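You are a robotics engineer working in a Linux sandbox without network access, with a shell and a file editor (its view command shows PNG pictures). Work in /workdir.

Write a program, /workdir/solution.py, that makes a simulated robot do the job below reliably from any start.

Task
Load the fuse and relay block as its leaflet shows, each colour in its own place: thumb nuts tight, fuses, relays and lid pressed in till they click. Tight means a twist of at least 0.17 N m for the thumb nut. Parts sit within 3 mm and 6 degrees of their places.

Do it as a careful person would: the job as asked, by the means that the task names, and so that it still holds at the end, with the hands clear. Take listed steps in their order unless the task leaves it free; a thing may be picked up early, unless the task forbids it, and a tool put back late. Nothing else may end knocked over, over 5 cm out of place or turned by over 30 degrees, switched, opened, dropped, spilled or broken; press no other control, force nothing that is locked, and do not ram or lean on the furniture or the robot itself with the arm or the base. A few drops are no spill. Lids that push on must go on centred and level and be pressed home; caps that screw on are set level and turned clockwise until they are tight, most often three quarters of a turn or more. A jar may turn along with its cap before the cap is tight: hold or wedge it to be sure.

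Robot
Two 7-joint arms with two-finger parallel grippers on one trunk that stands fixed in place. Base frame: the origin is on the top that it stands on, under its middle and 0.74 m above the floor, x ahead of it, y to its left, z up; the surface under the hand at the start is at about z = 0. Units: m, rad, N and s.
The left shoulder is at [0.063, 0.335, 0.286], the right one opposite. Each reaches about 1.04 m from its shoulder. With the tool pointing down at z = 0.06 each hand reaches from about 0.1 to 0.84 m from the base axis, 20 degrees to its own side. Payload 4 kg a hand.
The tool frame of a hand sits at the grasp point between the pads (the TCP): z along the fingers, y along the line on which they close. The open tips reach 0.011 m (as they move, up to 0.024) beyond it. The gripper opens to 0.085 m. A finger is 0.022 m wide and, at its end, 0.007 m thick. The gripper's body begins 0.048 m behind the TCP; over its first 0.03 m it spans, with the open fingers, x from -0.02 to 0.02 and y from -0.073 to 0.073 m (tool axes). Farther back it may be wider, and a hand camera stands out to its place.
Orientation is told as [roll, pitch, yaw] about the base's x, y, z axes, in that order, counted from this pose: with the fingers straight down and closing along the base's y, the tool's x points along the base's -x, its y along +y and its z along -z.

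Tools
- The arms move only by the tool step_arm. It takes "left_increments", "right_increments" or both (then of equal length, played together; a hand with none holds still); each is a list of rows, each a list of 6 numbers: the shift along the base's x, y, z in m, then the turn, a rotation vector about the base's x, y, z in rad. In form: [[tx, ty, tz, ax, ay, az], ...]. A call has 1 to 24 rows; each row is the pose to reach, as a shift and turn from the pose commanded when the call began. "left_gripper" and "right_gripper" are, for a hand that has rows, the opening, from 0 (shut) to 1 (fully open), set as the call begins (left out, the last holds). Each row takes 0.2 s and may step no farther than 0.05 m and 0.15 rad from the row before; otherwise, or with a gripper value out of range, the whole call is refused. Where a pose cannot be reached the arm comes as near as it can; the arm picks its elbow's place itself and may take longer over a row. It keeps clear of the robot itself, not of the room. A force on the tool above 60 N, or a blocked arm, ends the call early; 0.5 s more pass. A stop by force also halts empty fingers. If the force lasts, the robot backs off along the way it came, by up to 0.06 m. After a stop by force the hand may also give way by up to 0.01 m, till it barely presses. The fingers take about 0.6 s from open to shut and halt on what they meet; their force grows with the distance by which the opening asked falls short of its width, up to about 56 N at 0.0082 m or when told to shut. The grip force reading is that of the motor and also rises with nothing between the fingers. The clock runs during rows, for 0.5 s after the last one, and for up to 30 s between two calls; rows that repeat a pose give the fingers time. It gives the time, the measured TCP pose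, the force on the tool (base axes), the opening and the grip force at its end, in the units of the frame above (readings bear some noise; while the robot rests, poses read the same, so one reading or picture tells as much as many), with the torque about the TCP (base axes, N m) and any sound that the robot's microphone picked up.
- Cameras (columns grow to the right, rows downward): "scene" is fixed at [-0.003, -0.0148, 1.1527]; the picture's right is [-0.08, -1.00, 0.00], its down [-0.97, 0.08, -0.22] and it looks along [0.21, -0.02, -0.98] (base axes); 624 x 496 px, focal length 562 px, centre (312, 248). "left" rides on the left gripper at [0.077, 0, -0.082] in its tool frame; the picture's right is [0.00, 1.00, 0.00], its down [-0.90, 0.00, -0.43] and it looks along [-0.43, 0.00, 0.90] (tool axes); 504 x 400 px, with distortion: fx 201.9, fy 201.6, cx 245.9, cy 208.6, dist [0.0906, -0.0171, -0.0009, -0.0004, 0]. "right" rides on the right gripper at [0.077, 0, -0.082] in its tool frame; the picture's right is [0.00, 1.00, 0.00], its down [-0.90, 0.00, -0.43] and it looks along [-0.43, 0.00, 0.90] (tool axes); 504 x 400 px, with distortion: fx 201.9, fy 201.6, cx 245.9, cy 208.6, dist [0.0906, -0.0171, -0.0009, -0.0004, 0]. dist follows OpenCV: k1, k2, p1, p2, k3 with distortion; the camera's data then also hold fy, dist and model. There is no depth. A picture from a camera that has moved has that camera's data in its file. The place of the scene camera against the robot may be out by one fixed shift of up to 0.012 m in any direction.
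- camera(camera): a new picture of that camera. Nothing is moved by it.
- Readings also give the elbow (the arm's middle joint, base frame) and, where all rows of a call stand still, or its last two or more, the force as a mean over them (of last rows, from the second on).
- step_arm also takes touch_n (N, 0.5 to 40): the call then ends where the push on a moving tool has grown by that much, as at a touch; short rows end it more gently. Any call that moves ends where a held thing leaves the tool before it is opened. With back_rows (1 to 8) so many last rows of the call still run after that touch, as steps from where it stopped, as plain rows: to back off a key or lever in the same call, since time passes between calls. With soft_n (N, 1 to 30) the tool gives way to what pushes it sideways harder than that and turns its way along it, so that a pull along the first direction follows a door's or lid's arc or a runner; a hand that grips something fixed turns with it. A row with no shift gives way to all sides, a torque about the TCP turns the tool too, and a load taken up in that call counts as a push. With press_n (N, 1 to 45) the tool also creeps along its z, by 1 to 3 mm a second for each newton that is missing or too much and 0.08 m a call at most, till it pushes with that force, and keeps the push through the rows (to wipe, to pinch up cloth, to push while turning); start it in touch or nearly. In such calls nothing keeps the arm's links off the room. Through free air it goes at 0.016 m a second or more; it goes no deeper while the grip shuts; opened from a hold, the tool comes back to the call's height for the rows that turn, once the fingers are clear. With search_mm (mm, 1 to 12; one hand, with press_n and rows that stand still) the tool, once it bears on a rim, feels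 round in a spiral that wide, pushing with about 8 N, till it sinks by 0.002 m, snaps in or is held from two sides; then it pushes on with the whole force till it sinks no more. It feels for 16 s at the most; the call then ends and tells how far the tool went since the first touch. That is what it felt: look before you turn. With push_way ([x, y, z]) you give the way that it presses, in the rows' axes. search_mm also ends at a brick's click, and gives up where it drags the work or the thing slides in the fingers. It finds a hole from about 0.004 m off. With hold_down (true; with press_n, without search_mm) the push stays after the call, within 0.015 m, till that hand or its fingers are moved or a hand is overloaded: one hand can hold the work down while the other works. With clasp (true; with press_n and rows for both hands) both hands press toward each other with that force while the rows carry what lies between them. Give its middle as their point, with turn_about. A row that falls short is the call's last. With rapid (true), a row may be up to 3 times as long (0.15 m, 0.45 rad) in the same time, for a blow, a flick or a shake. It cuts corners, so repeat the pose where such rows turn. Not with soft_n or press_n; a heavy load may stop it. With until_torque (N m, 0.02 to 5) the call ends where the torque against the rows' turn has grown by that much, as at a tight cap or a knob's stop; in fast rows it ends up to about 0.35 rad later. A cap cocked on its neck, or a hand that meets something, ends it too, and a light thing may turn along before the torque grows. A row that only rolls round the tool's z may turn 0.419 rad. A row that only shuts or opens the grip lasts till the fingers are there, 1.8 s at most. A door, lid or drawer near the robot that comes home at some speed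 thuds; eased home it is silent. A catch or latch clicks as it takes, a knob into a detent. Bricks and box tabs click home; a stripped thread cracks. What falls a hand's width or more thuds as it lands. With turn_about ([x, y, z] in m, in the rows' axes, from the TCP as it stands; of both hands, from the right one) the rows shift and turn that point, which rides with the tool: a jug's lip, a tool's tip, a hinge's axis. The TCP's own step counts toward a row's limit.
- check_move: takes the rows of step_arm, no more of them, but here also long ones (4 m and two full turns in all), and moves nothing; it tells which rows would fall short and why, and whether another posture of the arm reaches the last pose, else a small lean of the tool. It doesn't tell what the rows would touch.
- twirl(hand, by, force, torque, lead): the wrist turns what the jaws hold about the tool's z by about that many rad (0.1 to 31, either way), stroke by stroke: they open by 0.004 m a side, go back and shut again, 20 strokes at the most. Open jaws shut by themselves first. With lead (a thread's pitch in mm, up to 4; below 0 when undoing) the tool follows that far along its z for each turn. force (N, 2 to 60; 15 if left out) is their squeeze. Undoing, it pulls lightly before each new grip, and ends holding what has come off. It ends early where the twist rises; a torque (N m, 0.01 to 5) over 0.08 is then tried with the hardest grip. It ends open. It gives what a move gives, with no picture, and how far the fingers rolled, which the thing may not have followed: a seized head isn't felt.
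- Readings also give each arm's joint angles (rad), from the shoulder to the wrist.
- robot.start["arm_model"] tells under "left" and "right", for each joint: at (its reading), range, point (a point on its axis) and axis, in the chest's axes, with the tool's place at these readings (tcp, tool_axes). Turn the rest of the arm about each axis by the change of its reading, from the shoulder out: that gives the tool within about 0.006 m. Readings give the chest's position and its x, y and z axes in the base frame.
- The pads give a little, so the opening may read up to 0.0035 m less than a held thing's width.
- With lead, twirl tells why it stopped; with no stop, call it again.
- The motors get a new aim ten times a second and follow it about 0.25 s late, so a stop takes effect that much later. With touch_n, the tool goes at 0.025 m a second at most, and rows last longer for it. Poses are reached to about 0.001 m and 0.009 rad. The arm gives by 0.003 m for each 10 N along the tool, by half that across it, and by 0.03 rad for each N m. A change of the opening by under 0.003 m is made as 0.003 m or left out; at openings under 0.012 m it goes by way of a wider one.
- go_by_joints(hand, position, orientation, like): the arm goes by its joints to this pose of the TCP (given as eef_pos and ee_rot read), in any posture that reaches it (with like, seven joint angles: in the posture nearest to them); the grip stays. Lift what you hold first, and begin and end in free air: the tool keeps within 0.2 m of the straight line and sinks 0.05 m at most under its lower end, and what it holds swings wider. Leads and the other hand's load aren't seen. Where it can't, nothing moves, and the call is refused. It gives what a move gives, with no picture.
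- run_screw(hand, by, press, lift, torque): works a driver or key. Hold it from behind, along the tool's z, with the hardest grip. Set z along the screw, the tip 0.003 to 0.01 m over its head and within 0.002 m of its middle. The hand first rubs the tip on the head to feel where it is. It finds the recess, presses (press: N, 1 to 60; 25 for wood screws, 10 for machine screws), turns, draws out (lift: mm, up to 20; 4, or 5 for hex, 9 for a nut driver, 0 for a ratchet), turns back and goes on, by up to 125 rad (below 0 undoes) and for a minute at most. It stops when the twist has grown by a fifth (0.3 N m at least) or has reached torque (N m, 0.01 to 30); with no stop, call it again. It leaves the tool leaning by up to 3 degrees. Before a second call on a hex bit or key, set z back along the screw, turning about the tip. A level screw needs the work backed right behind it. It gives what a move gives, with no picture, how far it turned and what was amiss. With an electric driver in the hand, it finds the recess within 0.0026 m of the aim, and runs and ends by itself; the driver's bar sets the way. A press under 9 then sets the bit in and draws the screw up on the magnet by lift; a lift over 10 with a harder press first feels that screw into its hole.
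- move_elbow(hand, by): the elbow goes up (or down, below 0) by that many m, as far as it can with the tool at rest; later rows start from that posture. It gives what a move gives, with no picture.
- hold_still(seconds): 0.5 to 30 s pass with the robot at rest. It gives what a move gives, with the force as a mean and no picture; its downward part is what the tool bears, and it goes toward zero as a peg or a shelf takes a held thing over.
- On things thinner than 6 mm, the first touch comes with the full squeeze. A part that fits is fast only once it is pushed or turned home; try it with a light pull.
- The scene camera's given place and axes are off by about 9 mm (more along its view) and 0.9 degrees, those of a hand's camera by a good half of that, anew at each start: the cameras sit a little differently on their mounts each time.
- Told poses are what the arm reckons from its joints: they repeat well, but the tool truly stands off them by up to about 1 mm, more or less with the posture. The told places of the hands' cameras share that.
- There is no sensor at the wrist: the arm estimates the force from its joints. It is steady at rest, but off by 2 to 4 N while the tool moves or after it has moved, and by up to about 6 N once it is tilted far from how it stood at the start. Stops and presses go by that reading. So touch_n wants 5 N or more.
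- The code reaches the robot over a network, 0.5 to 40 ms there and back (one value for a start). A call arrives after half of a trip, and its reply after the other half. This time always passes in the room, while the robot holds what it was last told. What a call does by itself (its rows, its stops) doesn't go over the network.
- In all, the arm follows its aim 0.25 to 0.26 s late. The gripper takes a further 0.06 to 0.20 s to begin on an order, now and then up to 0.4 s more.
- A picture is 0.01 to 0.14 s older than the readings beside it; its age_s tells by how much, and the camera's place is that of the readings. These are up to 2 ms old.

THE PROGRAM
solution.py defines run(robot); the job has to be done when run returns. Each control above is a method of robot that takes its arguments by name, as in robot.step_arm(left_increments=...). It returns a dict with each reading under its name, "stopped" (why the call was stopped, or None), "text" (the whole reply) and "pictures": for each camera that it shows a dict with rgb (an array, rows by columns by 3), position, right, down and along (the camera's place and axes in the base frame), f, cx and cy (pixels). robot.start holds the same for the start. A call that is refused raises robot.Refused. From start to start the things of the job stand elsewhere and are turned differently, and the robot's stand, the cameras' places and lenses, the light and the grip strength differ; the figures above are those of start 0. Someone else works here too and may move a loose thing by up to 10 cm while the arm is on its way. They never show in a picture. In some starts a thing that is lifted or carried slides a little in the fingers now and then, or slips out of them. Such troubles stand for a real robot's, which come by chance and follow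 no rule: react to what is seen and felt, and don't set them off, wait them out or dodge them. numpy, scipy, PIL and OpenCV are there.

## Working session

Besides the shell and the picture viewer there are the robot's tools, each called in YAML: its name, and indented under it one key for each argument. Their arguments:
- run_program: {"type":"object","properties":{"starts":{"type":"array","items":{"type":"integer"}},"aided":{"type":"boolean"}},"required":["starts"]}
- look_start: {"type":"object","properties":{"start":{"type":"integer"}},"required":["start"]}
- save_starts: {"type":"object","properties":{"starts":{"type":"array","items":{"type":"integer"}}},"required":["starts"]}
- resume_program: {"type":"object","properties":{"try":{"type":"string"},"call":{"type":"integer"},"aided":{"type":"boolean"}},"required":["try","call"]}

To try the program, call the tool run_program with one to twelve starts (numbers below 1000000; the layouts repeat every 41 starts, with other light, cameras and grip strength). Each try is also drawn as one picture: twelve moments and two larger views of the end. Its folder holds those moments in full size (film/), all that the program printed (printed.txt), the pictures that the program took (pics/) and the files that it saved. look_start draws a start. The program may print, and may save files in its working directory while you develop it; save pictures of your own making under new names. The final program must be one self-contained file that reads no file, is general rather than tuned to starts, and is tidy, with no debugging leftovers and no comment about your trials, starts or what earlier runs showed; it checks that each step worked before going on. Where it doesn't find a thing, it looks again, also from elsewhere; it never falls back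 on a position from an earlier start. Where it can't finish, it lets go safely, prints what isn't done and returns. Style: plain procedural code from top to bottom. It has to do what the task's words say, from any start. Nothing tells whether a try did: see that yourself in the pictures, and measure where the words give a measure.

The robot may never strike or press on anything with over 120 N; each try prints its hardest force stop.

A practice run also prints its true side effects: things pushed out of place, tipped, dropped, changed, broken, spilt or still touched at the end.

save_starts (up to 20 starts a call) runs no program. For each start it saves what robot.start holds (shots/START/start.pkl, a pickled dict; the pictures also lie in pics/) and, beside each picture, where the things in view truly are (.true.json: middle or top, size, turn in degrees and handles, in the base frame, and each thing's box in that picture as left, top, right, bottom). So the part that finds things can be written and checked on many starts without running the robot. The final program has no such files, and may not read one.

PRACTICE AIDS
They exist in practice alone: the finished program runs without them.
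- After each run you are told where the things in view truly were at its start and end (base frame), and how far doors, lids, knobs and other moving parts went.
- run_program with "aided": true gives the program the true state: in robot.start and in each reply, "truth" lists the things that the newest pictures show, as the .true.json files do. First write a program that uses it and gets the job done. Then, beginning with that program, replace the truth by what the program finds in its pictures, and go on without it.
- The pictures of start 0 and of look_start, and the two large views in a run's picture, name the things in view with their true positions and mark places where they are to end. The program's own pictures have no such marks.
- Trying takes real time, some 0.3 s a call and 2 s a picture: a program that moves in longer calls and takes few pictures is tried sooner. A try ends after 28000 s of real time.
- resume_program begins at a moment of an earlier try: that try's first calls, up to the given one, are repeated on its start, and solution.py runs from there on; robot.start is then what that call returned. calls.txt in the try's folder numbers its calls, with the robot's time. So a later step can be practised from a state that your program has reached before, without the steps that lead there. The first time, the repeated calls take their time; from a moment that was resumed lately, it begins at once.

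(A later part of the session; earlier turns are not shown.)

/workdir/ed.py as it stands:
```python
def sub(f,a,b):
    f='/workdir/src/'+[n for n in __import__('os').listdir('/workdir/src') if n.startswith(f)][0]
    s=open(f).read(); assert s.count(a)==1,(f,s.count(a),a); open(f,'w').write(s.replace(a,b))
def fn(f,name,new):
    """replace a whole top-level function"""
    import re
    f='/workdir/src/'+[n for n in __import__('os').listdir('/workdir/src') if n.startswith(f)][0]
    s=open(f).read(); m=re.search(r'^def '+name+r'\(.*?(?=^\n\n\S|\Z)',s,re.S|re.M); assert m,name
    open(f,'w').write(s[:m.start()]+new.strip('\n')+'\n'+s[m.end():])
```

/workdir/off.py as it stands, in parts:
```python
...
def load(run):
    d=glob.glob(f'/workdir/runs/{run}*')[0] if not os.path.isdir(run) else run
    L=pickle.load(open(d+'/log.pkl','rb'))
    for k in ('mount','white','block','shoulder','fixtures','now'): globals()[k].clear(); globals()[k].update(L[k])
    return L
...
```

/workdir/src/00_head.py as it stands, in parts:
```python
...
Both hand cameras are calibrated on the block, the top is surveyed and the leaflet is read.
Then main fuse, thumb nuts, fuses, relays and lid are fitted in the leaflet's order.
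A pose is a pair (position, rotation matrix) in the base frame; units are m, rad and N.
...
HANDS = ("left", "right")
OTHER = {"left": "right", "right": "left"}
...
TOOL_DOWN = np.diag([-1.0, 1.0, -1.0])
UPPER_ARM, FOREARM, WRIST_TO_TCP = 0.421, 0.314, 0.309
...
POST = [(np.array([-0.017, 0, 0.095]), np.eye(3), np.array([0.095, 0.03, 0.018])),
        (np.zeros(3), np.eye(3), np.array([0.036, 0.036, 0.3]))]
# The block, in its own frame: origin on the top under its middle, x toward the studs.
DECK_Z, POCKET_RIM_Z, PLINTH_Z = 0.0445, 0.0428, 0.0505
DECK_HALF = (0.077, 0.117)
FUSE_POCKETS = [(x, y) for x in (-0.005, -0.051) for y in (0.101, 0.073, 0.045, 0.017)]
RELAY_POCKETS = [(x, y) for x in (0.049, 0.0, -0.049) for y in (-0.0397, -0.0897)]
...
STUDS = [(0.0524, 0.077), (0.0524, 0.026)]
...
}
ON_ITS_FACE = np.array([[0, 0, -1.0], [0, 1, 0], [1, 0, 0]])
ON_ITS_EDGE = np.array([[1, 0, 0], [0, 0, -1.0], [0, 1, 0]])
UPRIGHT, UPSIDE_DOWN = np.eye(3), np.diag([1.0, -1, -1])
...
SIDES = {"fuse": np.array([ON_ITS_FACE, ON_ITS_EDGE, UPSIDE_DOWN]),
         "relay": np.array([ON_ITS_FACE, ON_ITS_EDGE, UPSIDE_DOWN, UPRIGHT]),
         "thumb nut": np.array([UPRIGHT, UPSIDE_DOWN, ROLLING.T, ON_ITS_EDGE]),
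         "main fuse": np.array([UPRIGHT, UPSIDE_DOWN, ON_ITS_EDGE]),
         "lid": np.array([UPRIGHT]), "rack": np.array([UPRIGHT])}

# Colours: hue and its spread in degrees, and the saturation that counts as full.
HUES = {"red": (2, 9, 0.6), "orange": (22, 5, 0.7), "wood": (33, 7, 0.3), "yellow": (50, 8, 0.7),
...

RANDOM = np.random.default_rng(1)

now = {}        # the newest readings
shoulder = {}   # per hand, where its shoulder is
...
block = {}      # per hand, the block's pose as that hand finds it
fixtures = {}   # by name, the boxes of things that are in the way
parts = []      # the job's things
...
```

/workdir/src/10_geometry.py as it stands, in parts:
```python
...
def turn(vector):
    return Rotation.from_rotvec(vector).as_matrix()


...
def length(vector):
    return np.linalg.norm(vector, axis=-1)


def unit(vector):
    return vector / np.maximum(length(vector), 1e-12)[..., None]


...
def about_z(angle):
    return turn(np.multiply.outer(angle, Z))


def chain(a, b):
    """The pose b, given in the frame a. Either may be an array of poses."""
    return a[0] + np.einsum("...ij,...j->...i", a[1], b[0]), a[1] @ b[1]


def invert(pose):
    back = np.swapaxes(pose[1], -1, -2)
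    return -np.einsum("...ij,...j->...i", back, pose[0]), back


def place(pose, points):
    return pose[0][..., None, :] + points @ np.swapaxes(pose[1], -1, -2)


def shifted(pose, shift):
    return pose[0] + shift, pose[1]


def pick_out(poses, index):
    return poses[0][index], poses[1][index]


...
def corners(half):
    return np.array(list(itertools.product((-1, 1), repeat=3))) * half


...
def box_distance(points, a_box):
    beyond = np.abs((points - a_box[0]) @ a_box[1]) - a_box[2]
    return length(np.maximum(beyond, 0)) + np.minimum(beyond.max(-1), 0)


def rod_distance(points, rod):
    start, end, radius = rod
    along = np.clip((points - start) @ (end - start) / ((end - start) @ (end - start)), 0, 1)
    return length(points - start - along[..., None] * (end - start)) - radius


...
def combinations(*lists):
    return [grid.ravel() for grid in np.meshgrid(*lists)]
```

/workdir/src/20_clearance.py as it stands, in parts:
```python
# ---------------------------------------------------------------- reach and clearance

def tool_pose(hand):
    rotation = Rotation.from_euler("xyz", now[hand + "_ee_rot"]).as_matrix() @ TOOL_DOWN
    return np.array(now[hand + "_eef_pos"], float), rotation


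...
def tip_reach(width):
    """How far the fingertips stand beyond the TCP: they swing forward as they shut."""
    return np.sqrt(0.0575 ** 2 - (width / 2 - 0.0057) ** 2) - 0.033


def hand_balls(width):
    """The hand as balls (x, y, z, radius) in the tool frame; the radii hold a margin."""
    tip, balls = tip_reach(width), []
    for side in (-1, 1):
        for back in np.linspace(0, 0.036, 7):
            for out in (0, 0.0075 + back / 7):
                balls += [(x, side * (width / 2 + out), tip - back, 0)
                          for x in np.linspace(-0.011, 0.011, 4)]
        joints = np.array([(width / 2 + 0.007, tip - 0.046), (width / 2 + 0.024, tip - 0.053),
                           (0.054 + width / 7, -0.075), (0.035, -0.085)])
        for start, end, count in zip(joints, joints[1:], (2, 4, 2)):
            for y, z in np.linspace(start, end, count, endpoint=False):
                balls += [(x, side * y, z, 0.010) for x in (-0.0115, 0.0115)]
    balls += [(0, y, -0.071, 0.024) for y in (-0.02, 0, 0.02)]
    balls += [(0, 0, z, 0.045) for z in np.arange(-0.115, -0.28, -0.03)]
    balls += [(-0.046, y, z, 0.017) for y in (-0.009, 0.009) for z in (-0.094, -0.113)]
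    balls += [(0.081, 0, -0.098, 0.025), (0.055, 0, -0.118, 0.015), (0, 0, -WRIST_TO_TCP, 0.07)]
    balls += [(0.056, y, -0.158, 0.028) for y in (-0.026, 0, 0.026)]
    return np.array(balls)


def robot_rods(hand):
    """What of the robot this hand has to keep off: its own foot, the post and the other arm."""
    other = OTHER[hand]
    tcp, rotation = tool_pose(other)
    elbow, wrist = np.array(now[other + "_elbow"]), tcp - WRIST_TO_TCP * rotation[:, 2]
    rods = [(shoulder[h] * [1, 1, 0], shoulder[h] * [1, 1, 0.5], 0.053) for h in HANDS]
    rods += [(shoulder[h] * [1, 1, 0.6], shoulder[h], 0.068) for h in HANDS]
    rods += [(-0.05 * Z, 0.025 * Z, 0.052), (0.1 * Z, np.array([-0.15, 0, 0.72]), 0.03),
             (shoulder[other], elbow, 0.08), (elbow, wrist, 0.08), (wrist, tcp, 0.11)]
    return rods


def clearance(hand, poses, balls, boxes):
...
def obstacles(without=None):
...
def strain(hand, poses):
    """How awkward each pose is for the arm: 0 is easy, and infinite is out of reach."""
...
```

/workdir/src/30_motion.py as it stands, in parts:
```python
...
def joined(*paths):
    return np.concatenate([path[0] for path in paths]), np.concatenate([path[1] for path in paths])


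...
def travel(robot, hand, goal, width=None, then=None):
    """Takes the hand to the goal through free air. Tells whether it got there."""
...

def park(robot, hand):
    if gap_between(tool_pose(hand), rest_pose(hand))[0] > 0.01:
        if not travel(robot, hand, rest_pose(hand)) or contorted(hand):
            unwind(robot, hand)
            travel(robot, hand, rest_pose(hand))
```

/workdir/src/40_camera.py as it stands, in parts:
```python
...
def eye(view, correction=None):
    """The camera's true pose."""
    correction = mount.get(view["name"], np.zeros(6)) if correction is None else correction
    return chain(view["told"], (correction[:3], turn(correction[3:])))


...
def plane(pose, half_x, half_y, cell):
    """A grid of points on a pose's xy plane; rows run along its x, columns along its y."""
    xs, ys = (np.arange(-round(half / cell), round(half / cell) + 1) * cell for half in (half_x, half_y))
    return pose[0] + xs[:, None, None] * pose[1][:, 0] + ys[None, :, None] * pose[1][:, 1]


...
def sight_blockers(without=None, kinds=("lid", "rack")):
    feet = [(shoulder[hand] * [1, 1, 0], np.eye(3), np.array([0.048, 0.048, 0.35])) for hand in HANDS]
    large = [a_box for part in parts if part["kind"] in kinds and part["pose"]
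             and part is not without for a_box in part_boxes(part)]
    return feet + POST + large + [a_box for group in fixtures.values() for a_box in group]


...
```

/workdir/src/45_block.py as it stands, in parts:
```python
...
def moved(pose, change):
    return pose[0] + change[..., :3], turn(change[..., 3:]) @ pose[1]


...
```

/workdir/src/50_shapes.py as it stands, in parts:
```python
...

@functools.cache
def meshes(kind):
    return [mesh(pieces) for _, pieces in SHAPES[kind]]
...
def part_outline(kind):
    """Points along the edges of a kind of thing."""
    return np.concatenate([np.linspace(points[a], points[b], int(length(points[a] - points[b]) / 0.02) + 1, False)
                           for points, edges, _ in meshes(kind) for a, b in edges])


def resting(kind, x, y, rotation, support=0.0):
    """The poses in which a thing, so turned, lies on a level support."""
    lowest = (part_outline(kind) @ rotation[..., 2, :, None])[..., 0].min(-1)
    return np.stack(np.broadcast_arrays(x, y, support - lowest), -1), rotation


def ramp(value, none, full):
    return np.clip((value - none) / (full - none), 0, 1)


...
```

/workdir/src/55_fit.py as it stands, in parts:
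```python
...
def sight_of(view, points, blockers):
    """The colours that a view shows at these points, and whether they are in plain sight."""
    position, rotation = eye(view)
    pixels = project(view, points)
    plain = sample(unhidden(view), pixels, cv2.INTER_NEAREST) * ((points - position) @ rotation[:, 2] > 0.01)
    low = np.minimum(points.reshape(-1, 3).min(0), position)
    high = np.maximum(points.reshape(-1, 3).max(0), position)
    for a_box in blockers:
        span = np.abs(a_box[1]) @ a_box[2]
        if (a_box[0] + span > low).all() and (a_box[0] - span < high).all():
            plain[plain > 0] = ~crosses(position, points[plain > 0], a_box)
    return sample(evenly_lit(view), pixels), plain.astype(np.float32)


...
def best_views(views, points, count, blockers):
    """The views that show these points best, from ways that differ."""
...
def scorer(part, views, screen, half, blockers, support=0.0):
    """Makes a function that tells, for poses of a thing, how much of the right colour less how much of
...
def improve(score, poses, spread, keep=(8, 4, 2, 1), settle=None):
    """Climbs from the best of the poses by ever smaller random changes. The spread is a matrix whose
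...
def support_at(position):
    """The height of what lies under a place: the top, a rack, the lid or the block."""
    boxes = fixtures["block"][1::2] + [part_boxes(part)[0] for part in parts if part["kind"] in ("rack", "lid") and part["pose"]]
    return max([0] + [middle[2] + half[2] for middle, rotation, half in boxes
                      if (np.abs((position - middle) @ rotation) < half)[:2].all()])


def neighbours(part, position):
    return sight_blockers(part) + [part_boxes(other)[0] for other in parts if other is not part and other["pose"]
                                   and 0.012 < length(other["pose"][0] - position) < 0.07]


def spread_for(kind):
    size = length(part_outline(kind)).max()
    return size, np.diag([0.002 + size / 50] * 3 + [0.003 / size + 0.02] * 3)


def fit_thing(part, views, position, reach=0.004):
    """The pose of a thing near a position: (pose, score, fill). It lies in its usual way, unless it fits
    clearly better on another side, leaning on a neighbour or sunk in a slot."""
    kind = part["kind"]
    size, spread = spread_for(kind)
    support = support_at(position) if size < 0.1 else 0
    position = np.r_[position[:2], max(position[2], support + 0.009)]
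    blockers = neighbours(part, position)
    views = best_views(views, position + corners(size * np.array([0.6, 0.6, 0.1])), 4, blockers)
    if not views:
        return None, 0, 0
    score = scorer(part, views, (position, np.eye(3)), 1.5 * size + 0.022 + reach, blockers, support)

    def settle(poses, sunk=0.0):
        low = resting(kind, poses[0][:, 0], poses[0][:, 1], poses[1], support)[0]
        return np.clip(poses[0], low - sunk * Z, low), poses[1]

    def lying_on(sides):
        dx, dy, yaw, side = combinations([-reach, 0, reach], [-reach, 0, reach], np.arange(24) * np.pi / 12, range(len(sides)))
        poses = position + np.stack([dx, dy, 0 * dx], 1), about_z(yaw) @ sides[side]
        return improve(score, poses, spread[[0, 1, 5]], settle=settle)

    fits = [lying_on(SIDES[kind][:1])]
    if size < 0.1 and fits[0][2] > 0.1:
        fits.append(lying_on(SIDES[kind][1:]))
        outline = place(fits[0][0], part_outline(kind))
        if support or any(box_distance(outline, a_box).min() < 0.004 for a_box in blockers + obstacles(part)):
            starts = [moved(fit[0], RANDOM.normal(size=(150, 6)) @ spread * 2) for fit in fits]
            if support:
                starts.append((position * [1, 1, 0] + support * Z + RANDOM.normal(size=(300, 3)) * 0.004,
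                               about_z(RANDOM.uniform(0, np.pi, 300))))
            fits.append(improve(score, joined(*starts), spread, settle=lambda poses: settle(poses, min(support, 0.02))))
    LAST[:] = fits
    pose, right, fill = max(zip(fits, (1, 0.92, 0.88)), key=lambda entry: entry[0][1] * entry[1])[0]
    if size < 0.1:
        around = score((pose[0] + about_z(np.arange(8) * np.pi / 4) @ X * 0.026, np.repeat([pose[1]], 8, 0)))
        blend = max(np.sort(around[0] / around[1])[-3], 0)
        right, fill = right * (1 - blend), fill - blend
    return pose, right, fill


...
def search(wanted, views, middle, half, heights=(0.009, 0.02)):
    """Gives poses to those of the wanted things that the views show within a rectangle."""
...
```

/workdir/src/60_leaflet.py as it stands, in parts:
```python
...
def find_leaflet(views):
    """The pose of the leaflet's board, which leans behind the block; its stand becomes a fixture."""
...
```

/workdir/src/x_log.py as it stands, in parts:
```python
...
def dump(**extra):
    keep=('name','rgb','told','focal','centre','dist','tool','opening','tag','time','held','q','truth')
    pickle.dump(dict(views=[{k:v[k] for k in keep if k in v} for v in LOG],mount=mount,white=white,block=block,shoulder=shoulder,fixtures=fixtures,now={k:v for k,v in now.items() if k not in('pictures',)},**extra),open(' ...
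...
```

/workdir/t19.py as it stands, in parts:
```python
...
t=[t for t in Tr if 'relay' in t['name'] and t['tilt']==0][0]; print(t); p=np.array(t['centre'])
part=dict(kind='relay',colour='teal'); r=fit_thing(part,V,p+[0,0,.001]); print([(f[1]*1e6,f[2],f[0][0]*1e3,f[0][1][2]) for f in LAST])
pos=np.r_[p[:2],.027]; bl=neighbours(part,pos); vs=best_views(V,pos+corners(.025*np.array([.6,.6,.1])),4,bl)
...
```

View /workdir/v/a.png

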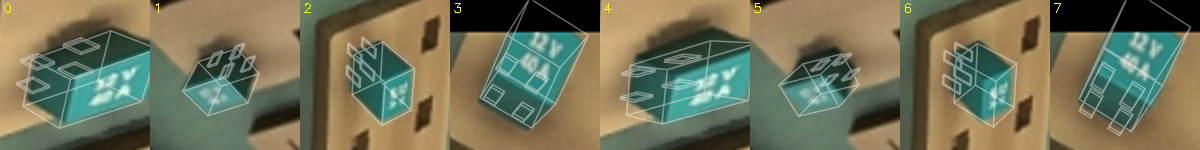

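```bash
cd /workdir && python3 - <<'E'
exec(open('ed.py').read())
fn('55','fit_thing','''
def fit_thing(part, views, position, reach=0.004):
    """The pose of a thing near a position: (pose, score, fill). It lies in its usual way, unless it fits
    clearly better on another side, standing in a slot or leaning on a neighbour."""
    kind = part["kind"]
    size, spread = spread_for(kind)
    support = support_at(position) if size < 0.1 else 0
    position = np.r_[position[:2], max(position[2], support + 0.009)]
    blockers = neighbours(part, position)
    views = best_views(views, position + corners(size * np.array([0.6, 0.6, 0.1])), 4, blockers)
    if not views:
        return None, 0, 0
    score = scorer(part, views, (position, np.eye(3)), 1.5 * size + 0.022 + reach, blockers, support)

    def resting_at(level):
        return lambda poses: resting(kind, poses[0][:, 0], poses[0][:, 1], poses[1], level)

    def lying_on(sides, level):
        dx, dy, yaw, side = combinations([-reach, 0, reach], [-reach, 0, reach], np.arange(24) * np.pi / 12, range(len(sides)))
        poses = position + np.stack([dx, dy, 0 * dx], 1), about_z(yaw) @ sides[side]
        return improve(score, poses, spread[[0, 1, 5]], settle=resting_at(level))

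    fits = [(1.0, lying_on(SIDES[kind][:1], support))]
    if size < 0.1 and fits[0][1][2] > 0.1:
        fits.append((0.95 if part.get("dropped") else 0.86, lying_on(SIDES[kind][1:], support)))
        outline = place(fits[0][1][0], part_outline(kind))
        if support or any(box_distance(outline, a_box).min() < 0.004 for a_box in blockers + obstacles(part)):
            starts = joined(*[moved(fit[0], RANDOM.normal(size=(150, 6)) @ spread * 2) for _, fit in fits])
            fits.append((0.86, improve(score, starts, spread[[0, 1, 3, 4, 5]], settle=resting_at(support))))
        if support and kind in PLUGS:
            fits.append((1.0, lying_on(UPRIGHT[None], support - PIN_LENGTH)))
    LAST[:] = fits
    pose, right, fill = max(fits, key=lambda entry: entry[0] * entry[1][1])[1]
    if size < 0.1:
        around = score((pose[0] + about_z(np.arange(8) * np.pi / 4) @ X * 0.026, np.repeat([pose[1]], 8, 0)))
        blend = max(np.sort(around[0] / around[1])[-3], 0)
        right, fill = right * (1 - blend), fill - blend
    return pose, right, fill
''')
sub('00','ON_ITS_FACE = np','PLUGS, PIN_LENGTH = ("fuse", "relay"), 0.012\n\nQUARTER = np.array([[0, -1.0, 0], [1, 0, 0], [0, 0, 1]])\nON_ITS_FACE = np')
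sub('00','''# Colours: hue''','''# The faces by which each kind can be held, in mm: a frame whose y is the closing line, the faces' middle
# in the thing's frame, and their half size in that frame.
ROUND = [Rotation.from_euler("z", angle, degrees=True).as_matrix() for angle in range(0, 180, 30)]
GRIP_FACES = {
    "fuse": [(UPRIGHT, (0, 0, 6.2), (4.5, 14.5, 10.8)), (QUARTER, (0, 0, 6.2), (14.5, 4.5, 10.8)),
             (ON_ITS_EDGE, (0, 0, 0), (3, 17, 12))],
    "relay": [(UPRIGHT, (0, 0, 6), (11, 14, 13)), (QUARTER, (0, 0, 6), (14, 11, 13)), (ON_ITS_EDGE, (0, 0, 0), (6, 19, 9))],
    "thumb nut": [(way, (0, 0, 7), (6, 12.3, 5.5)) for way in ROUND] + [(ON_ITS_EDGE, (0, 0, 0), (6, 12.5, 6))],
    "main fuse": [(UPRIGHT, (0, 0, 0), (12, 9.5, 7)), (ON_ITS_EDGE, (0, 0, 0), (12, 7, 9.5))],
    "lid": [(QUARTER, (0, 0, 26), (12, 7, 10))],
}

# Per kind, the heights of its middle: where the fingers let go of it in the block, and when it is home.
LET_GO_Z = {"fuse": 0.0505, "relay": 0.0525, "thumb nut": 0.0735, "main fuse": 0.059, "lid": 0.0735}
HOME_Z = {"fuse": 0.042, "relay": 0.046, "thumb nut": 0.0665, "main fuse": 0.059, "lid": 0.0723}

# Colours: hue''')
sub('00','0.0445, 0.0428, 0.0505','0.0445, 0.0428, 0.052')
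fn('20','clearance','''
def clearance(hand, poses, balls, boxes, floor=0.0):
    """For each tool pose, the least distance of the balls from top, boxes and robot."""
    points = place(poses, balls[..., :3])
    least = points[..., 2] - floor
    low, high = points.min((0, 1)) - 0.1, points.max((0, 1)) + 0.1
    for a_box in boxes + POST:
        span = np.abs(a_box[1]) @ a_box[2]
        near = ((points > a_box[0] - span - 0.1) & (points < a_box[0] + span + 0.1)).all(-1) if (
            (a_box[0] + span > low).all() and (a_box[0] - span < high).all()) else None
        if near is not None:
            least[near] = np.minimum(least[near], box_distance(points[near], a_box))
    for rod in robot_rods(hand):
        if (np.maximum(*rod[:2]) + rod[2] > low).all() and (np.minimum(*rod[:2]) - rod[2] < high).all():
            least = np.minimum(least, rod_distance(points, rod))
    return (least - balls[..., 3]).min(-1)
''')
fn('20','clearance','''
def clearance(hand, poses, balls, boxes, floor=0.0):
    """For each tool pose, the least distance of the balls from top, boxes and robot, good up to 0.03 m."""
    points = place(poses, balls[..., :3])
    radii = np.broadcast_to(balls[..., 3], points.shape[:2])
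    least = points[..., 2] - floor - radii
    low, high = points.min(0) - radii[:1].T - 0.031, points.max(0) + radii[:1].T + 0.031
    for shape, distance in [(a_box, box_distance) for a_box in boxes + POST] + [(rod, rod_distance) for rod in robot_rods(hand)]:
        ends = place(shape, corners(shape[2])) if distance is box_distance else np.add.outer(
            [-shape[2], shape[2]], np.array(shape[:2])).reshape(4, 3)
        near = ((ends.max(0) > low) & (ends.min(0) < high)).all(1)
        if near.any():
            least[:, near] = np.minimum(least[:, near], distance(points[:, near], shape) - radii[:, near])
    return least.min(-1)
''')
sub('20','def hand_balls(width):','@functools.cache\ndef hand_balls(width):')
sub('30','''def park(robot, hand):''','''def reach_out(robot, hand, goal, width=None, then=None):
    """Travels with one hand, once the other is out of the way."""
    park(robot, OTHER[hand])
    return travel(robot, hand, goal, width, then)


def park(robot, hand):''')
E
cat > src/65_grips.py <<'E'
# ---------------------------------------------------------------- choosing grips

@functools.cache
def grips(kind):
    """Ways to hold a kind of thing, as arrays: the tool's pose in its frame, the width held,
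    how well the pads bear, and a number that is the same for grips of the same orientation."""
    found = {"position": [], "rotation": [], "width": [], "bearing": [], "sort": []}
    for face, (frame, middle, half) in enumerate(GRIP_FACES[kind]):
        half = np.array(half) / 1000
        samples = plane((np.zeros(3), ON_ITS_EDGE), half[0] - 0.0003, half[2] - 0.0003, 0.0008).reshape(-1, 3)
        across, depth = combinations(np.arange(-10, 11) * 0.0015, np.arange(-8, 18) * 0.001)
        for k, (angle, flip) in enumerate(itertools.product(np.radians(np.arange(0, 360, 15)), (0, np.pi))):
            rotation = turn(angle * Y) @ TOOL_DOWN @ about_z(flip)
            local = samples @ rotation
            share = ((np.abs(local[:, 0] - across[:, None]) < 0.011) & (local[:, 2] < depth[:, None])).mean(1)
            area = share * 4 * half[0] * half[2]
            good = area > 4e-5
            tips = np.stack([across, 0 * across, depth - tip_reach(2 * half[1])], 1)[good] @ rotation.T
            found["position"].append(tips @ frame.T + np.array(middle) / 1000)
            found["rotation"].append(np.repeat([frame @ rotation], good.sum(), 0))
            found["width"].append(np.full(good.sum(), 2 * half[1]))
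            found["bearing"].append((3 * np.sqrt(ramp(area, 3e-5, 2e-4)) - 40 * np.abs(across)
                                     - 2 * (frame is ON_ITS_EDGE))[good])
            found["sort"].append(np.full(good.sum(), 48 * face + k))
    return {name: np.concatenate(values) for name, values in found.items()}


def among(table, index):
    return {name: values[index] for name, values in table.items()}


def tools_for(pose, table):
    return chain(pose, (table["position"], table["rotation"]))


def fitting_grips(kind):
    """The grips with which a thing can be set into the block: from above, and for some kinds dead centre."""
    table = grips(kind)
    lean = np.arccos(np.clip(-table["rotation"][:, 2, 2], -1, 1))
    if kind in PLUGS:
        return among(table, lean < 0.8)
    tips = table["position"] + tip_reach(table["width"])[:, None] * table["rotation"][:, :, 2]
    depth = {"thumb nut": -0.002, "main fuse": -0.004, "lid": 0.019}[kind]
    return among(table, (lean < 0.01) & (length(tips - depth * Z) < 0.0005))


def merit(hand, pose, table, gap, boxes):
    """How good each grip is with the thing at this pose and the fingers this far off it; -inf if it can't be had."""
    tools = tools_for(pose, table)
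    tip_height = (tools[0][:, 2] + tip_reach(table["width"]) * tools[1][:, 2, 2] - 0.011 * np.abs(tools[1][:, 2, 0])
                  - (table["width"] / 2 + gap + 0.007) * np.abs(tools[1][:, 2, 1]))
    value = np.full(len(tip_height), -np.inf)
    able = (tip_height > 0.001) & (tools[1][:, 2, 2] < -0.2) & (np.abs(tools[1][:, 2, 1]) < 0.55)
    if able.any():
        value[able] = -strain(hand, pick_out(tools, able)) - 2 * ramp(tip_height[able], 0.002, 0.001)
    widths = np.broadcast_to(table["width"], value.shape)
    for width in np.unique(widths[np.isfinite(value)]):
        each = np.flatnonzero(np.isfinite(value) & (widths == width))
        for some in np.array_split(each, len(each) // 500 + 1):
            poses = pick_out(tools, some)
            balls = hand_balls(width + 2 * gap)
            room = np.minimum(clearance(hand, poses, balls, boxes, -0.006),
                              clearance(hand, shifted(poses, HOVER * Z), balls[balls[:, 3] > 0.02], boxes))
            value[some] += np.where(room > 0.0008, -2.5 * ramp(room, 0.006, 0.0008), -np.inf)
    return value


def best_of_each_sort(table, value):
    """Of grips with the same orientation only the best is kept. They come in order, with their values."""
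    order = np.argsort(-value)[:np.isfinite(value).sum()]
    order = order[np.sort(np.unique(table["sort"][order], return_index=True)[1])]
    return dict(among(table, order), value=value[order])


def ways_to_fit(hand, part, seat):
    """The grips that leave room in the block, either way round, with the turn that goes with each."""
    table, boxes = fitting_grips(part["kind"]), obstacles(part)
    if part["kind"] == "lid":
        boxes = [a_box for a_box in boxes if box_distance(seat[0], a_box) > 0.1]
    values = np.array([merit(hand, chain(seat, (np.zeros(3), about_z(angle))), table, 0.004, boxes) for angle in (0, np.pi)])
    table = dict(table, turn=values.argmax(0) * np.pi, bearing=table["bearing"] + values.max(0))
    return among(table, np.isfinite(table["bearing"]))


def ways_to_pick(hand, part, pose, table, gaps):
    """These grips, valued for taking the thing from this pose with the best of the finger gaps."""
    boxes = obstacles(part)
    values = np.array([merit(hand, pose, table, gap, boxes) - 250 * (0.008 - gap) for gap in gaps])
    return dict(table, gap=np.array(gaps)[values.argmax(0)]), values.max(0) + table["bearing"]


def direct_plans(part, fits):
    """Plans that take a thing from where it lies straight into the block, the best first."""
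    plans = []
    for hand in HANDS:
        table = best_of_each_sort(*ways_to_pick(hand, part, part["pose"], fits[hand], (0.008, 0.005)))
        plans += [dict(among(table, k), hand=hand, pose=part["pose"]) for k in range(len(table["value"]))]
    return sorted(plans, key=lambda plan: -plan["value"])


def set_down_turns(part):
    """The turns with which a thing may be set down, the best first. One that lies far
    from upright is tipped as far toward it as a single grip allows."""
    up = part["pose"][1][2]
    if part["kind"] in PLUGS:
        ups = sorted([X, -X], key=lambda way: -way @ up)
    else:
        ways = [unit(up * [1, 1, 0] + 1e-3 * X)] if part["kind"] == "thumb nut" and abs(up[2]) < 0.9 else [X, -X]
        ups = [Z] + [np.cos(angle) * Z + np.sin(angle) * way for angle in np.radians([30, 60, 75, 105]) for way in ways
                     if np.cos(angle) > up[2] + 0.3]
    return [turn(unit(np.cross(way, Z)) * np.arccos(way[2])) for way in ups]


def free_spots(part, fits):
    """Poses on the bare top from which a thing could go straight into the block: position, yaw and value."""
    size = length(part_outline(part["kind"])[:, :2]).max()
    points = plane(shifted(block["left"], 0.05 * X + 0.02 * Z), 0.28, 0.52, 0.04).reshape(-1, 3)
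    room = np.min([box_distance(points, a_box) for a_box in obstacles(part) + sight_blockers(part)], 0)
    points = points[(room > size + 0.018) & on_top(points, size + 0.05)]
    spot, yaw = combinations(range(len(points)), np.arange(12) * np.pi / 6)
    values = np.full(len(spot), -np.inf)
    for hand, side in itertools.product(HANDS, set_down_turns(dict(part, pose=(0, SIDES[part["kind"]][0])))[:1]):
        poses = resting(part["kind"], points[spot, 0], points[spot, 1], about_z(yaw) @ side)
        tools = tools_for(pick_out(poses, 0), fits[hand])
        lowest = tools[0][:, 2] + tip_reach(fits[hand]["width"]) * tools[1][:, 2, 2] - 0.011 * np.abs(tools[1][:, 2, 0])
        bodies = place(tools, hand_balls(0.04)[:, :3])[..., 2] - hand_balls(0.04)[:, 3]
        able = (lowest > 0.0015) & (bodies.min(1) > 0.001) & (np.abs(tools[1][:, 2, 1]) < 0.1)
        table = best_of_each_sort(fits[hand], np.where(able, fits[hand]["bearing"], -np.inf))
        for k in range(min(2, len(table["value"]))):
            value = merit(hand, poses, among(table, k), 0.012, obstacles(part)) + table["value"][k]
            values = np.maximum(values, value)
    return points[spot], yaw, values


def staging_plans(part, fits):
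    """Plans that lay a thing out on the bare top, ready to go into the block, the best first."""
    points, yaws, values = free_spots(part, fits)
    values = values - 2 * length(points - part["pose"][0]) - 2 * length(points - block["left"][0])
    values += RANDOM.uniform(0, 0.3, len(values))
    spots = np.argsort(-values)[:min(np.isfinite(values).sum(), 500)]
    for skew in SKEWS:
        pose, plans = (part["pose"][0], turn(skew) @ part["pose"][1]), []
        picks = {hand: ways_to_pick(hand, part, pose, grips(part["kind"]), (0.008, 0.005, 0.003)) for hand in HANDS}
        for side in set_down_turns(part) if len(spots) else []:
            poses = resting(part["kind"], points[spots, 0], points[spots, 1], about_z(yaws[spots]) @ side)
            for hand, (table, value) in picks.items():
                able = np.flatnonzero(np.isfinite(value))
                tools = tools_for(pick_out(poses, 0), among(table, able))
                balls = hand_balls(0.034)
                lowest = (tools[0][:, 2:] + tools[1][:, 2] @ balls[:, :3].T - balls[:, 3]).min(1)
                table = best_of_each_sort(among(table, able), np.where(lowest > 0.0015, value[able], -np.inf)
                                          + 1.5 * (-tools[1][:, 2, 2] - 1))
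                for k in range(min(6, len(table["value"]))):
                    total = merit(hand, poses, among(table, k), 0.005, obstacles(part)) + values[spots] + table["value"][k]
                    if np.isfinite(total.max()):
                        plans.append(dict(among(table, k), hand=hand, pose=pose, value=total.max(),
                                          spot=pick_out(poses, total.argmax())))
            if plans:
                return sorted(plans, key=lambda plan: -plan["value"])
    return []
E
python3 - <<'E'
exec(open('/workdir/ed.py').read())
fn('55','on_top','''
def on_top(points, margin=0.015):
    local = place(invert(block["left"]), points)
    return (np.abs(local[..., 0] - 0.025) < 0.395 - margin) & (np.abs(local[..., 1]) < 0.6 - margin)
''')
sub('00','RANDOM = np','''HOVER = 0.04

# Where no grip is square to a thing, it is taken askew by one of these turns.
SKEWS = np.radians([(0, 0, 0), (0, 0, 20), (0, 0, -20), (15, 0, 0), (-15, 0, 0), (0, 15, 0), (0, -15, 0)])

RANDOM = np''')
E
cat > t20.py <<'E'
exec(open('off.py').read())
def newparts():
    return [dict(kind=k,colour=c,pose=None) for k,c in [('main fuse','orange')]+[('thumb nut','red')]*2+[('fuse',c) for c in('green','blue','red','yellow')]*2+[('relay',c) for c in('black','purple','teal')]*2]
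for run in sys.argv[1:]:
    L=load(run); V=[v for v in L['views'] if v['tag'] in('survey','cal')]; parts.clear(); B=block['left'][0]
    f='v/%s.pkl'%run
    if os.path.exists(f): P,F=pickle.load(open(f,'rb')); parts+=P; fixtures.update(F)
    else:
        find_leaflet(V)
        w=[dict(kind='rack',colour='wood',pose=None) for _ in(0,1)]; parts+=w; search(w,V,B+[.025,0,0],(.39,.59),(.018,))
        w=[dict(kind='lid',colour='grey',pose=None)]; parts+=w; search(w,V,B+[.025,0,0],(.39,.59),(.05,))
        w=newparts(); parts+=w; search(w,V,B+[.025,0,0],(.39,.59)); pickle.dump((parts,fixtures),open(f,'wb'))
    places=[(np.mean(STUDS,0),np.pi/2)]+[(s,0) for s in STUDS]+[(p,np.pi/2) for p in FUSE_POCKETS]+[(p,0) for p in RELAY_POCKETS]+[((0,0),np.pi/2)]
    print(run)
    for part,(xy,yaw) in zip(parts[3:]+parts[2:3],places):
        t=time.time(); k=part['kind']
        fits={h:ways_to_fit(h,part,chain(block[h],(np.r_[xy,LET_GO_Z[k]],about_z(yaw)))) for h in HANDS}; t1=time.time()-t
        d=direct_plans(part,fits); t2=time.time()-t
        def desc(p): 
            T=tools_for(p['pose'],p); return '%s v%.1f w%.0f gap%.0f tilt%.0f'%(p['hand'][0],p['value'],p['width']*1e3,p['gap']*1e3,np.degrees(np.arccos(np.clip(-T[1][2,2],-1,1))))
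        out='%-9s %s fits %s best %s'%(k,part['pose'][0][:2],[len(fits[h]['width']) for h in HANDS],[round(float(fits[h]['bearing'].max(initial=-9)),1) for h in HANDS])
        if d: out+=' | direct '+desc(d[0])
        if not d or d[0]['value']<-1.5:
            s=staging_plans(part,fits); out+=' | stage '+(desc(s[0])+' to %s'%s[0]['spot'][0][:2] if s else 'NONE')
        print(out,'%.1f %.1f %.1f'%(t1,t2,time.time()-t))
        part['pose']=chain(block['left'],(np.r_[xy,HOME_Z[k]],about_z(yaw)))
E
python3 t20.py 014_start0
```

```text
014_start0
main fuse [0.19 0.16] fits [2, 2] best [2.5, 2.5] | direct r v2.5 w19 gap8 tilt0 0.2 0.2 0.2
thumb nut [0.11 0.03] fits [12, 12] best [2.3, 2.3] | stage r v4.4 w25 gap8 tilt15 to [0.16 0.03] 0.2 0.2 12.2
thumb nut [0.31 0.05] fits [12, 12] best [2.3, 2.3] | direct l v1.9 w25 gap8 tilt0 0.0 0.1 0.1
fuse      [ 0.38 -0.25] fits [6846, 7178] best [3.0, 3.0] | stage r v1.6 w29 gap8 tilt0 to [0.2  0.07] 5.0 5.0 12.0
fuse      [ 0.14 -0.03] fits [6714, 7130] best [3.0, 3.0] | stage l v1.2 w29 gap8 tilt15 to [0.2  0.11] 8.1 8.1 13.2
fuse      [ 0.42 -0.15] fits [6874, 6682] best [3.0, 3.0] | stage r v1.7 w29 gap8 tilt0 to [0.2  0.07] 8.7 8.7 14.8
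fuse      [ 0.43 -0.22] fits [7178, 6934] best [3.0, 3.0] | stage r v1.6 w29 gap8 tilt0 to [0.16 0.07] 7.8 7.8 13.3
fuse      [ 0.3  -0.57] fits [7664, 7700] best [3.0, 3.0] | direct r v-0.4 w29 gap8 tilt45 4.7 4.7 4.7
fuse      [ 0.05 -0.45] fits [7572, 7592] best [3.0, 3.0] | stage r v-1.4 w29 gap8 tilt45 to [ 0.28 -0.53] 7.4 7.4 12.3
fuse      [ 0.34 -0.25] fits [7590, 7604] best [3.0, 3.0] | stage r v0.1 w29 gap5 tilt0 to [ 0.4  -0.25] 8.1 8.1 15.8
fuse      [ 0.29 -0.23] fits [7572, 7584] best [3.0, 3.0] | stage l v-4.2 w29 gap3 tilt11 to [0.2  0.07] 6.3 6.3 12.6
relay     [ 0.21 -0.6 ] fits [9694, 10452] best [3.0, 3.0] | stage r v5.2 w28 gap8 tilt0 to [ 0.2  -0.61] 4.5 4.5 10.7
relay     [ 0.1  -0.22] fits [9798, 10460] best [3.0, 3.0] | stage l v4.7 w28 gap8 tilt15 to [0.2  0.07] 4.5 4.5 10.2
relay     [ 0.14 -0.13] fits [10386, 10398] best [3.0, 3.0] | stage l v5.4 w28 gap8 tilt15 to [ 0.08 -0.17] 8.2 8.9 18.5
relay     [ 0.21 -0.24] fits [10604, 10604] best [3.0, 3.0] | direct r v0.9 w28 gap8 tilt60 7.2 7.4 7.4
relay     [ 0.43 -0.08] fits [10604, 10594] best [3.0, 3.0] | stage l v5.5 w28 gap8 tilt0 to [ 0.32 -0.25] 6.9 7.2 17.8
relay     [ 0.16 -0.22] fits [10582, 8734] best [3.0, 3.0] | direct l v-2.0 w28 gap5 tilt45 | stage l v5.2 w28 gap8 tilt15 to [ 0.16 -0.25] 6.8 7.0 16.4
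lid       [0.44 0.31] fits [2, 2] best [3.0, 3.0] | direct l v3.0 w14 gap8 tilt0 0.1 0.1 0.1
```

```bash
cd /workdir && cat > src/65_grips.py <<'E'
# ---------------------------------------------------------------- choosing grips

@functools.cache
def grips(kind):
    """Ways to hold a kind of thing, as a table of arrays: the tool's pose in the thing's frame, the width
    held, a value for how well the pads bear, and a number shared by grips of the same orientation."""
    groups = []
    for frame, middle, half in GRIP_FACES[kind]:
        half = np.array(half) / 1000
        face = plane((np.zeros(3), ON_ITS_EDGE), half[0] - 0.0003, half[2] - 0.0003, 0.0008).reshape(-1, 3)
        across, depth = combinations(np.arange(-8, 9) * 0.002, np.arange(-6, 16) * 0.001)
        for angle, flip in itertools.product(np.radians(np.arange(0, 360, 15)), (0, np.pi)):
            rotation = turn(angle * Y) @ TOOL_DOWN @ about_z(flip)
            x, _, z = (face @ rotation).T
            area = ((np.abs(x - across[:, None]) < 0.011) & (z < depth[:, None])).mean(1) * 4 * half[0] * half[2]
            tcp = np.stack([across, 0 * across, depth - tip_reach(2 * half[1])], 1)
            groups.append(among({
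                "position": tcp @ (frame @ rotation).T + np.array(middle) / 1000,
                "rotation": np.repeat([frame @ rotation], len(area), 0),
                "width": np.full(len(area), 2 * half[1]), "sort": np.full(len(area), len(groups)),
                "value": 3 * np.sqrt(ramp(area, 3e-5, 2e-4)) - 40 * np.abs(across) - 2 * (frame is ON_ITS_EDGE),
            }, area > 4e-5))
    return {name: np.concatenate([group[name] for group in groups]) for name in groups[0]}


def among(table, index):
    return {name: values[index] for name, values in table.items()}


def valued(table, change):
    """The grips with their values changed, without those that have become impossible."""
    return among(dict(table, value=table["value"] + change), np.isfinite(table["value"] + change))


def best_of_each_sort(table, count):
    order = np.argsort(-table["value"])
    order = order[np.sort(np.unique(table["sort"][order], return_index=True)[1])]
    return [among(table, k) for k in order[:count]]


def tools_for(pose, grip):
    return chain(pose, (grip["position"], grip["rotation"]))


def off_the_top(pose, table):
    """The grips that come from above and keep the fingertips off the top, with the thing at this pose."""
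    position, rotation = tools_for(pose, table)
    x, y, z = rotation[:, 2].T
    tips = position[:, 2] + tip_reach(table["width"]) * z - 0.011 * np.abs(x) - (table["width"] / 2 + 0.012) * np.abs(y)
    palm = position[:, 2] - 0.094 * z - np.maximum(0.046 * x, -0.09 * x) - 0.017
    return valued(table, np.where((tips > 0.0012) & (palm > 0) & (z < -0.2) & (np.abs(y) < 0.55), 0, -np.inf))


def room(tools, widths, boxes):
    """How much room the hand has at each pose, opened so wide, and on its way down to it."""
    least = np.zeros(len(tools[0]))
    for width in np.unique(widths):
        each, balls = np.flatnonzero(np.broadcast_to(widths, least.shape) == width), hand_balls(width)
        for some in np.array_split(each, len(each) // 400 + 1) if len(each) else []:
            poses = pick_out(tools, some)
            least[some] = np.minimum(clearance(None, poses, balls, boxes, -0.006),
                                     clearance(None, shifted(poses, HOVER * Z), balls[balls[:, 3] > 0.02], boxes))
    return least


def tightness(least):
    return np.where(least > 0.0008, 2.5 * ramp(least, 0.006, 0.0008), np.inf)


def fitting_grips(part, pose, seat):
    """Per hand, the grips that can take a thing from the top at this pose and set it into the block."""
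    kind = part["kind"]
    table = off_the_top(pose, grips(kind))
    lean = np.arccos(np.clip(-table["rotation"][:, 2, 2], -1, 1))
    if kind in PLUGS:
        table = valued(table, np.where(lean < 0.8, -ramp(lean, 0.55, 0.8), -np.inf))
    else:
        tips = table["position"] + tip_reach(table["width"])[:, None] * table["rotation"][:, :, 2]
        table = among(table, (lean < 0.01) & (length(tips - GRIP_DEPTH[kind] * Z) < 0.0005))
    table = among(table, np.tile(np.arange(len(table["value"])), 2))
    table["turn"] = np.repeat([0, np.pi], len(table["value"]) // 2)
    table["sort"] = 2 * table["sort"] + (table["turn"] > 0)
    tools = tools_for(chain(seat, (np.zeros(3), about_z(table["turn"]))), table)
    cost = 0.3 * tightness(room(tools, table["width"] + 0.007, obstacles(part)))
    return {hand: valued(table, -cost - strain(hand, tools)) for hand in HANDS} if len(cost) else {}


def with_gaps(part, pose, table, gaps):
    """The grips that fit between the thing's neighbours, each with the best gap for the open fingers."""
    tools, boxes = tools_for(pose, table), obstacles(part)
    costs = np.full((len(gaps), len(table["value"])), np.inf)
    for k, gap in enumerate(gaps):
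        left = costs.min(0) > 250 * (0.008 - gap)
        costs[k, left] = tightness(room(pick_out(tools, left), table["width"][left] + 2 * gap, boxes)) + 250 * (0.008 - gap)
    return valued(dict(table, gap=np.array(gaps)[costs.argmin(0)]), -costs.min(0))


def within_reach(hand, pose, table):
    return valued(table, -strain(hand, tools_for(pose, table))) if len(table["value"]) else table


def direct_plans(part, seat):
    """Plans that take a thing from where it lies straight into the block, the best first."""
    plans = []
    for hand, table in fitting_grips(part, part["pose"], seat).items():
        table = with_gaps(part, part["pose"], within_reach(hand, part["pose"], table), (0.008, 0.005))
        plans += [dict(grip, hand=hand) for grip in best_of_each_sort(table, 4)]
    return sorted(plans, key=lambda plan: -plan["value"])


def set_down_turns(part):
    """The turns with which a thing may be set down, the best first. One that lies far
    from upright is tipped as far toward it as a single grip allows."""
    up = part["pose"][1][2]
    if part["kind"] in PLUGS:
        return [ON_ITS_FACE, ON_ITS_FACE @ about_z(np.pi)][::1 if up[0] > 0 else -1]
    ways = [unit(up * [1, 1, 0])] if part["kind"] == "thumb nut" and abs(up[2]) < 0.9 else [X, -X]
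    return [UPRIGHT] + [turn(angle * np.cross(way, Z)) for angle in np.radians([30, 60, 75, 105]) for way in ways
                        if np.cos(angle) > up[2] + 0.3]


def free_spots(part, seat):
    """Places and yaws on the bare top from which a thing could go straight into the block, with their values."""
    kind, boxes = part["kind"], obstacles(part)
    size = spread_for(kind)[0]
    points = plane(shifted(block["left"], 0.05 * X + 0.02 * Z), 0.28, 0.52, 0.04).reshape(-1, 3)
    free = np.min([box_distance(points, a_box) for a_box in boxes + sight_blockers(part)], 0) > size + 0.018
    points = points[free & on_top(points, size + 0.05)]
    spot, yaws = combinations(np.arange(len(points)), np.arange(12) * np.pi / 6)
    poses = resting(kind, points[spot, 0], points[spot, 1], about_z(yaws) @ SIDES[kind][0])
    values = np.full(len(spot), -np.inf)
    for hand, table in fitting_grips(part, resting(kind, 0, 0, SIDES[kind][0]), seat).items():
        for grip in best_of_each_sort(table, 2):
            tools = tools_for(poses, grip)
            value = grip["value"] - 2 * strain(hand, tools)
            left = value > np.maximum(values, value.max() - 3)
            value[left] -= 2 * tightness(room(pick_out(tools, left), grip["width"] + 0.024, boxes) - 0.0)
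            values[left] = np.maximum(values[left], value[left])
    return points[spot], yaws, values


def staging_plans(part, seat):
    """Plans that lay a thing out on the bare top, ready to go into the block, the best first."""
    points, yaws, values = free_spots(part, seat)
    values = values - length(points - part["pose"][0]) - 2 * length(points - seat[0]) + RANDOM.uniform(0, 0.3, len(values))
    spots = np.argsort(-values)[:min(np.isfinite(values).sum(), 400)]
    for side, skew in itertools.product(set_down_turns(part) if len(spots) else [], SKEWS):
        pose, plans = (part["pose"][0], turn(skew) @ part["pose"][1]), []
        poses = resting(part["kind"], points[spots, 0], points[spots, 1], about_z(yaws[spots]) @ side)
        table = off_the_top(pose, off_the_top(pick_out(poses, 0), grips(part["kind"])))
        table = valued(table, -1.5 * (1 + tools_for(pose, table)[1][:, 2, 2]))
        table = with_gaps(part, pose, table, (0.008, 0.005) if skew.any() else (0.008, 0.005, 0.003))
        for hand in HANDS:
            for grip in best_of_each_sort(within_reach(hand, pose, table), 4):
                tools = tools_for(poses, grip)
                total = grip["value"] + values[spots] - strain(hand, tools)
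                best = np.argsort(-total)[:40]
                total = total[best] - tightness(room(pick_out(tools, best), grip["width"] + 0.012, obstacles(part)))
                if np.isfinite(total.max()):
                    plans.append(dict(grip, hand=hand, skew=skew, value=total.max(), spot=pick_out(poses, best[total.argmax()])))
        if plans:
            return sorted(plans, key=lambda plan: -plan["value"])
    return []
E
python3 - <<'E'
exec(open('/workdir/ed.py').read())
sub('65',', boxes) - 0.0)',', boxes))')
fn('20','robot_rods','''
def robot_rods(hand):
    """What of the robot a hand has to keep off: the arms' feet, the post and, if the hand is named, the other arm."""
    rods = [(shoulder[h] * [1, 1, 0], shoulder[h] * [1, 1, 0.5], 0.053) for h in HANDS]
    rods += [(shoulder[h] * [1, 1, 0.6], shoulder[h], 0.068) for h in HANDS]
    rods += [(-0.05 * Z, 0.025 * Z, 0.052), (0.1 * Z, np.array([-0.15, 0, 0.72]), 0.03)]
    if hand:
        tcp, rotation = tool_pose(OTHER[hand])
        elbow, wrist = np.array(now[OTHER[hand] + "_elbow"]), tcp - WRIST_TO_TCP * rotation[:, 2]
        rods += [(shoulder[OTHER[hand]], elbow, 0.08), (elbow, wrist, 0.08), (wrist, tcp, 0.11)]
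    return rods
''')
sub('00','''LET_GO_Z = {"fuse": 0.0505, "relay": 0.0525,''','''LET_GO_Z = {"fuse": 0.049, "relay": 0.051,''')
sub('00','''
# Per kind, the heights''','''GRIP_DEPTH = {"thumb nut": -0.002, "main fuse": -0.004, "lid": 0.019}

# Per kind, the heights''')
s=open('/workdir/t20.py').read()
s=s.replace("        fits={h:ways_to_fit(h,part,chain(block[h],(np.r_[xy,LET_GO_Z[k]],about_z(yaw)))) for h in HANDS}; t1=time.time()-t\n        d=direct_plans(part,fits)","        fits=chain(block['left'],(np.r_[xy,LET_GO_Z[k]],about_z(yaw))); t1=0\n        d=direct_plans(part,fits)")
s=s.replace("tools_for(p['pose'],p)","tools_for(part['pose'],p)").replace("""'%-9s %s fits %s best %s'%(k,part['pose'][0][:2],[len(fits[h]['width']) for h in HANDS],[round(float(fits[h]['bearing'].max(initial=-9)),1) for h in HANDS])""","'%-9s %s'%(k,part['pose'][0][:2])")
s=s.replace("        print(out,'%.1f %.1f %.1f'%(t1,t2,time.time()-t))","""            if s: part['pose']=s[0]['spot']; d=direct_plans(part,fits); out+=' skew%s then '%np.degrees(s[0]['skew']).astype(int).tolist()*1+(desc(d[0]) if d else 'NONE')
        if len(sys.argv)==2 or 'NONE' in out or 'skew[0, 0, 0]' not in out and 'skew' in out or 'gap3' in out: print(out,'%.1f'%(time.time()-t))""")
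open('/workdir/t20.py','w').write(s)
E
python3 t20.py 014_start0; python3 t20.py 014_start3 014_start7 014_start17 014_start19 014_start28
```

```text
014_start0
main fuse [0.19 0.16] | direct r v2.8 w19 gap8 tilt0 0.2
thumb nut [0.11 0.03] | stage l v4.4 w25 gap8 tilt15 to [0.2  0.07] skew[0, 0, 0] then l v2.3 w25 gap8 tilt0 4.9
thumb nut [0.31 0.05] | direct l v1.9 w25 gap8 tilt0 0.0
fuse      [ 0.38 -0.25] | stage r v2.8 w29 gap8 tilt0 to [0.16 0.07] skew[0, 0, 0] then l v0.6 w29 gap8 tilt60 2.7
fuse      [ 0.14 -0.03] | stage l v2.1 w29 gap8 tilt15 to [0.32 0.19] skew[0, 0, 0] then l v0.6 w29 gap8 tilt60 2.7
fuse      [ 0.42 -0.15] | stage r v2.8 w29 gap8 tilt0 to [0.2  0.11] skew[0, 0, 0] then l v0.6 w29 gap8 tilt60 2.3
fuse      [ 0.43 -0.22] | stage r v2.8 w29 gap8 tilt0 to [0.2  0.11] skew[0, 0, 0] then l v0.6 w29 gap8 tilt60 2.6
fuse      [ 0.3  -0.57] | direct r v0.2 w29 gap8 tilt60 0.0
fuse      [ 0.05 -0.45] | stage r v-0.5 w29 gap8 tilt45 to [ 0.4  -0.61] skew[0, 0, 0] then r v0.4 w29 gap8 tilt60 3.1
fuse      [ 0.34 -0.25] | stage l v1.7 w29 gap5 tilt0 to [0.2  0.07] skew[0, 0, 0] then l v0.5 w29 gap8 tilt60 3.4
fuse      [ 0.29 -0.23] | stage r v-3.5 w34 gap8 tilt31 to [0.16 0.07] skew[-14, 0, 0] then l v0.6 w29 gap8 tilt60 3.0
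relay     [ 0.21 -0.6 ] | stage r v5.2 w28 gap8 tilt0 to [ 0.36 -0.57] skew[0, 0, 0] then r v3.0 w28 gap8 tilt60 3.0
relay     [ 0.1  -0.22] | stage l v4.6 w28 gap8 tilt15 to [0.2  0.11] skew[0, 0, 0] then l v2.8 w28 gap8 tilt60 3.9
relay     [ 0.14 -0.13] | stage r v5.6 w28 gap8 tilt15 to [0.16 0.07] skew[0, 0, 0] then l v3.0 w28 gap8 tilt60 4.8
relay     [ 0.21 -0.24] | direct r v0.9 w28 gap8 tilt60 0.2
relay     [ 0.43 -0.08] | stage r v5.5 w28 gap8 tilt0 to [0.2  0.11] skew[0, 0, 0] then l v3.0 w28 gap8 tilt60 4.4
relay     [ 0.16 -0.22] | direct l v-3.3 w28 gap5 tilt45 | stage l v5.4 w28 gap8 tilt15 to [ 0.08 -0.17] skew[0, 0, 0] then l v3.0 w28 gap8 tilt60 5.1
lid       [0.44 0.31] | direct l v3.0 w14 gap8 tilt0 0.1
014_start3
relay     [ 0.5  -0.26] | stage r v3.7 w28 gap3 tilt15 to [ 0.42 -0.28] skew[0, 0, 0] then r v3.0 w28 gap8 tilt60 4.5
014_start7
014_start17
relay     [ 0.53 -0.21] | stage r v2.8 w28 gap3 tilt0 to [ 0.62 -0.26] skew[0, 0, 0] then r v3.0 w28 gap8 tilt60 4.6
014_start19
014_start28
```

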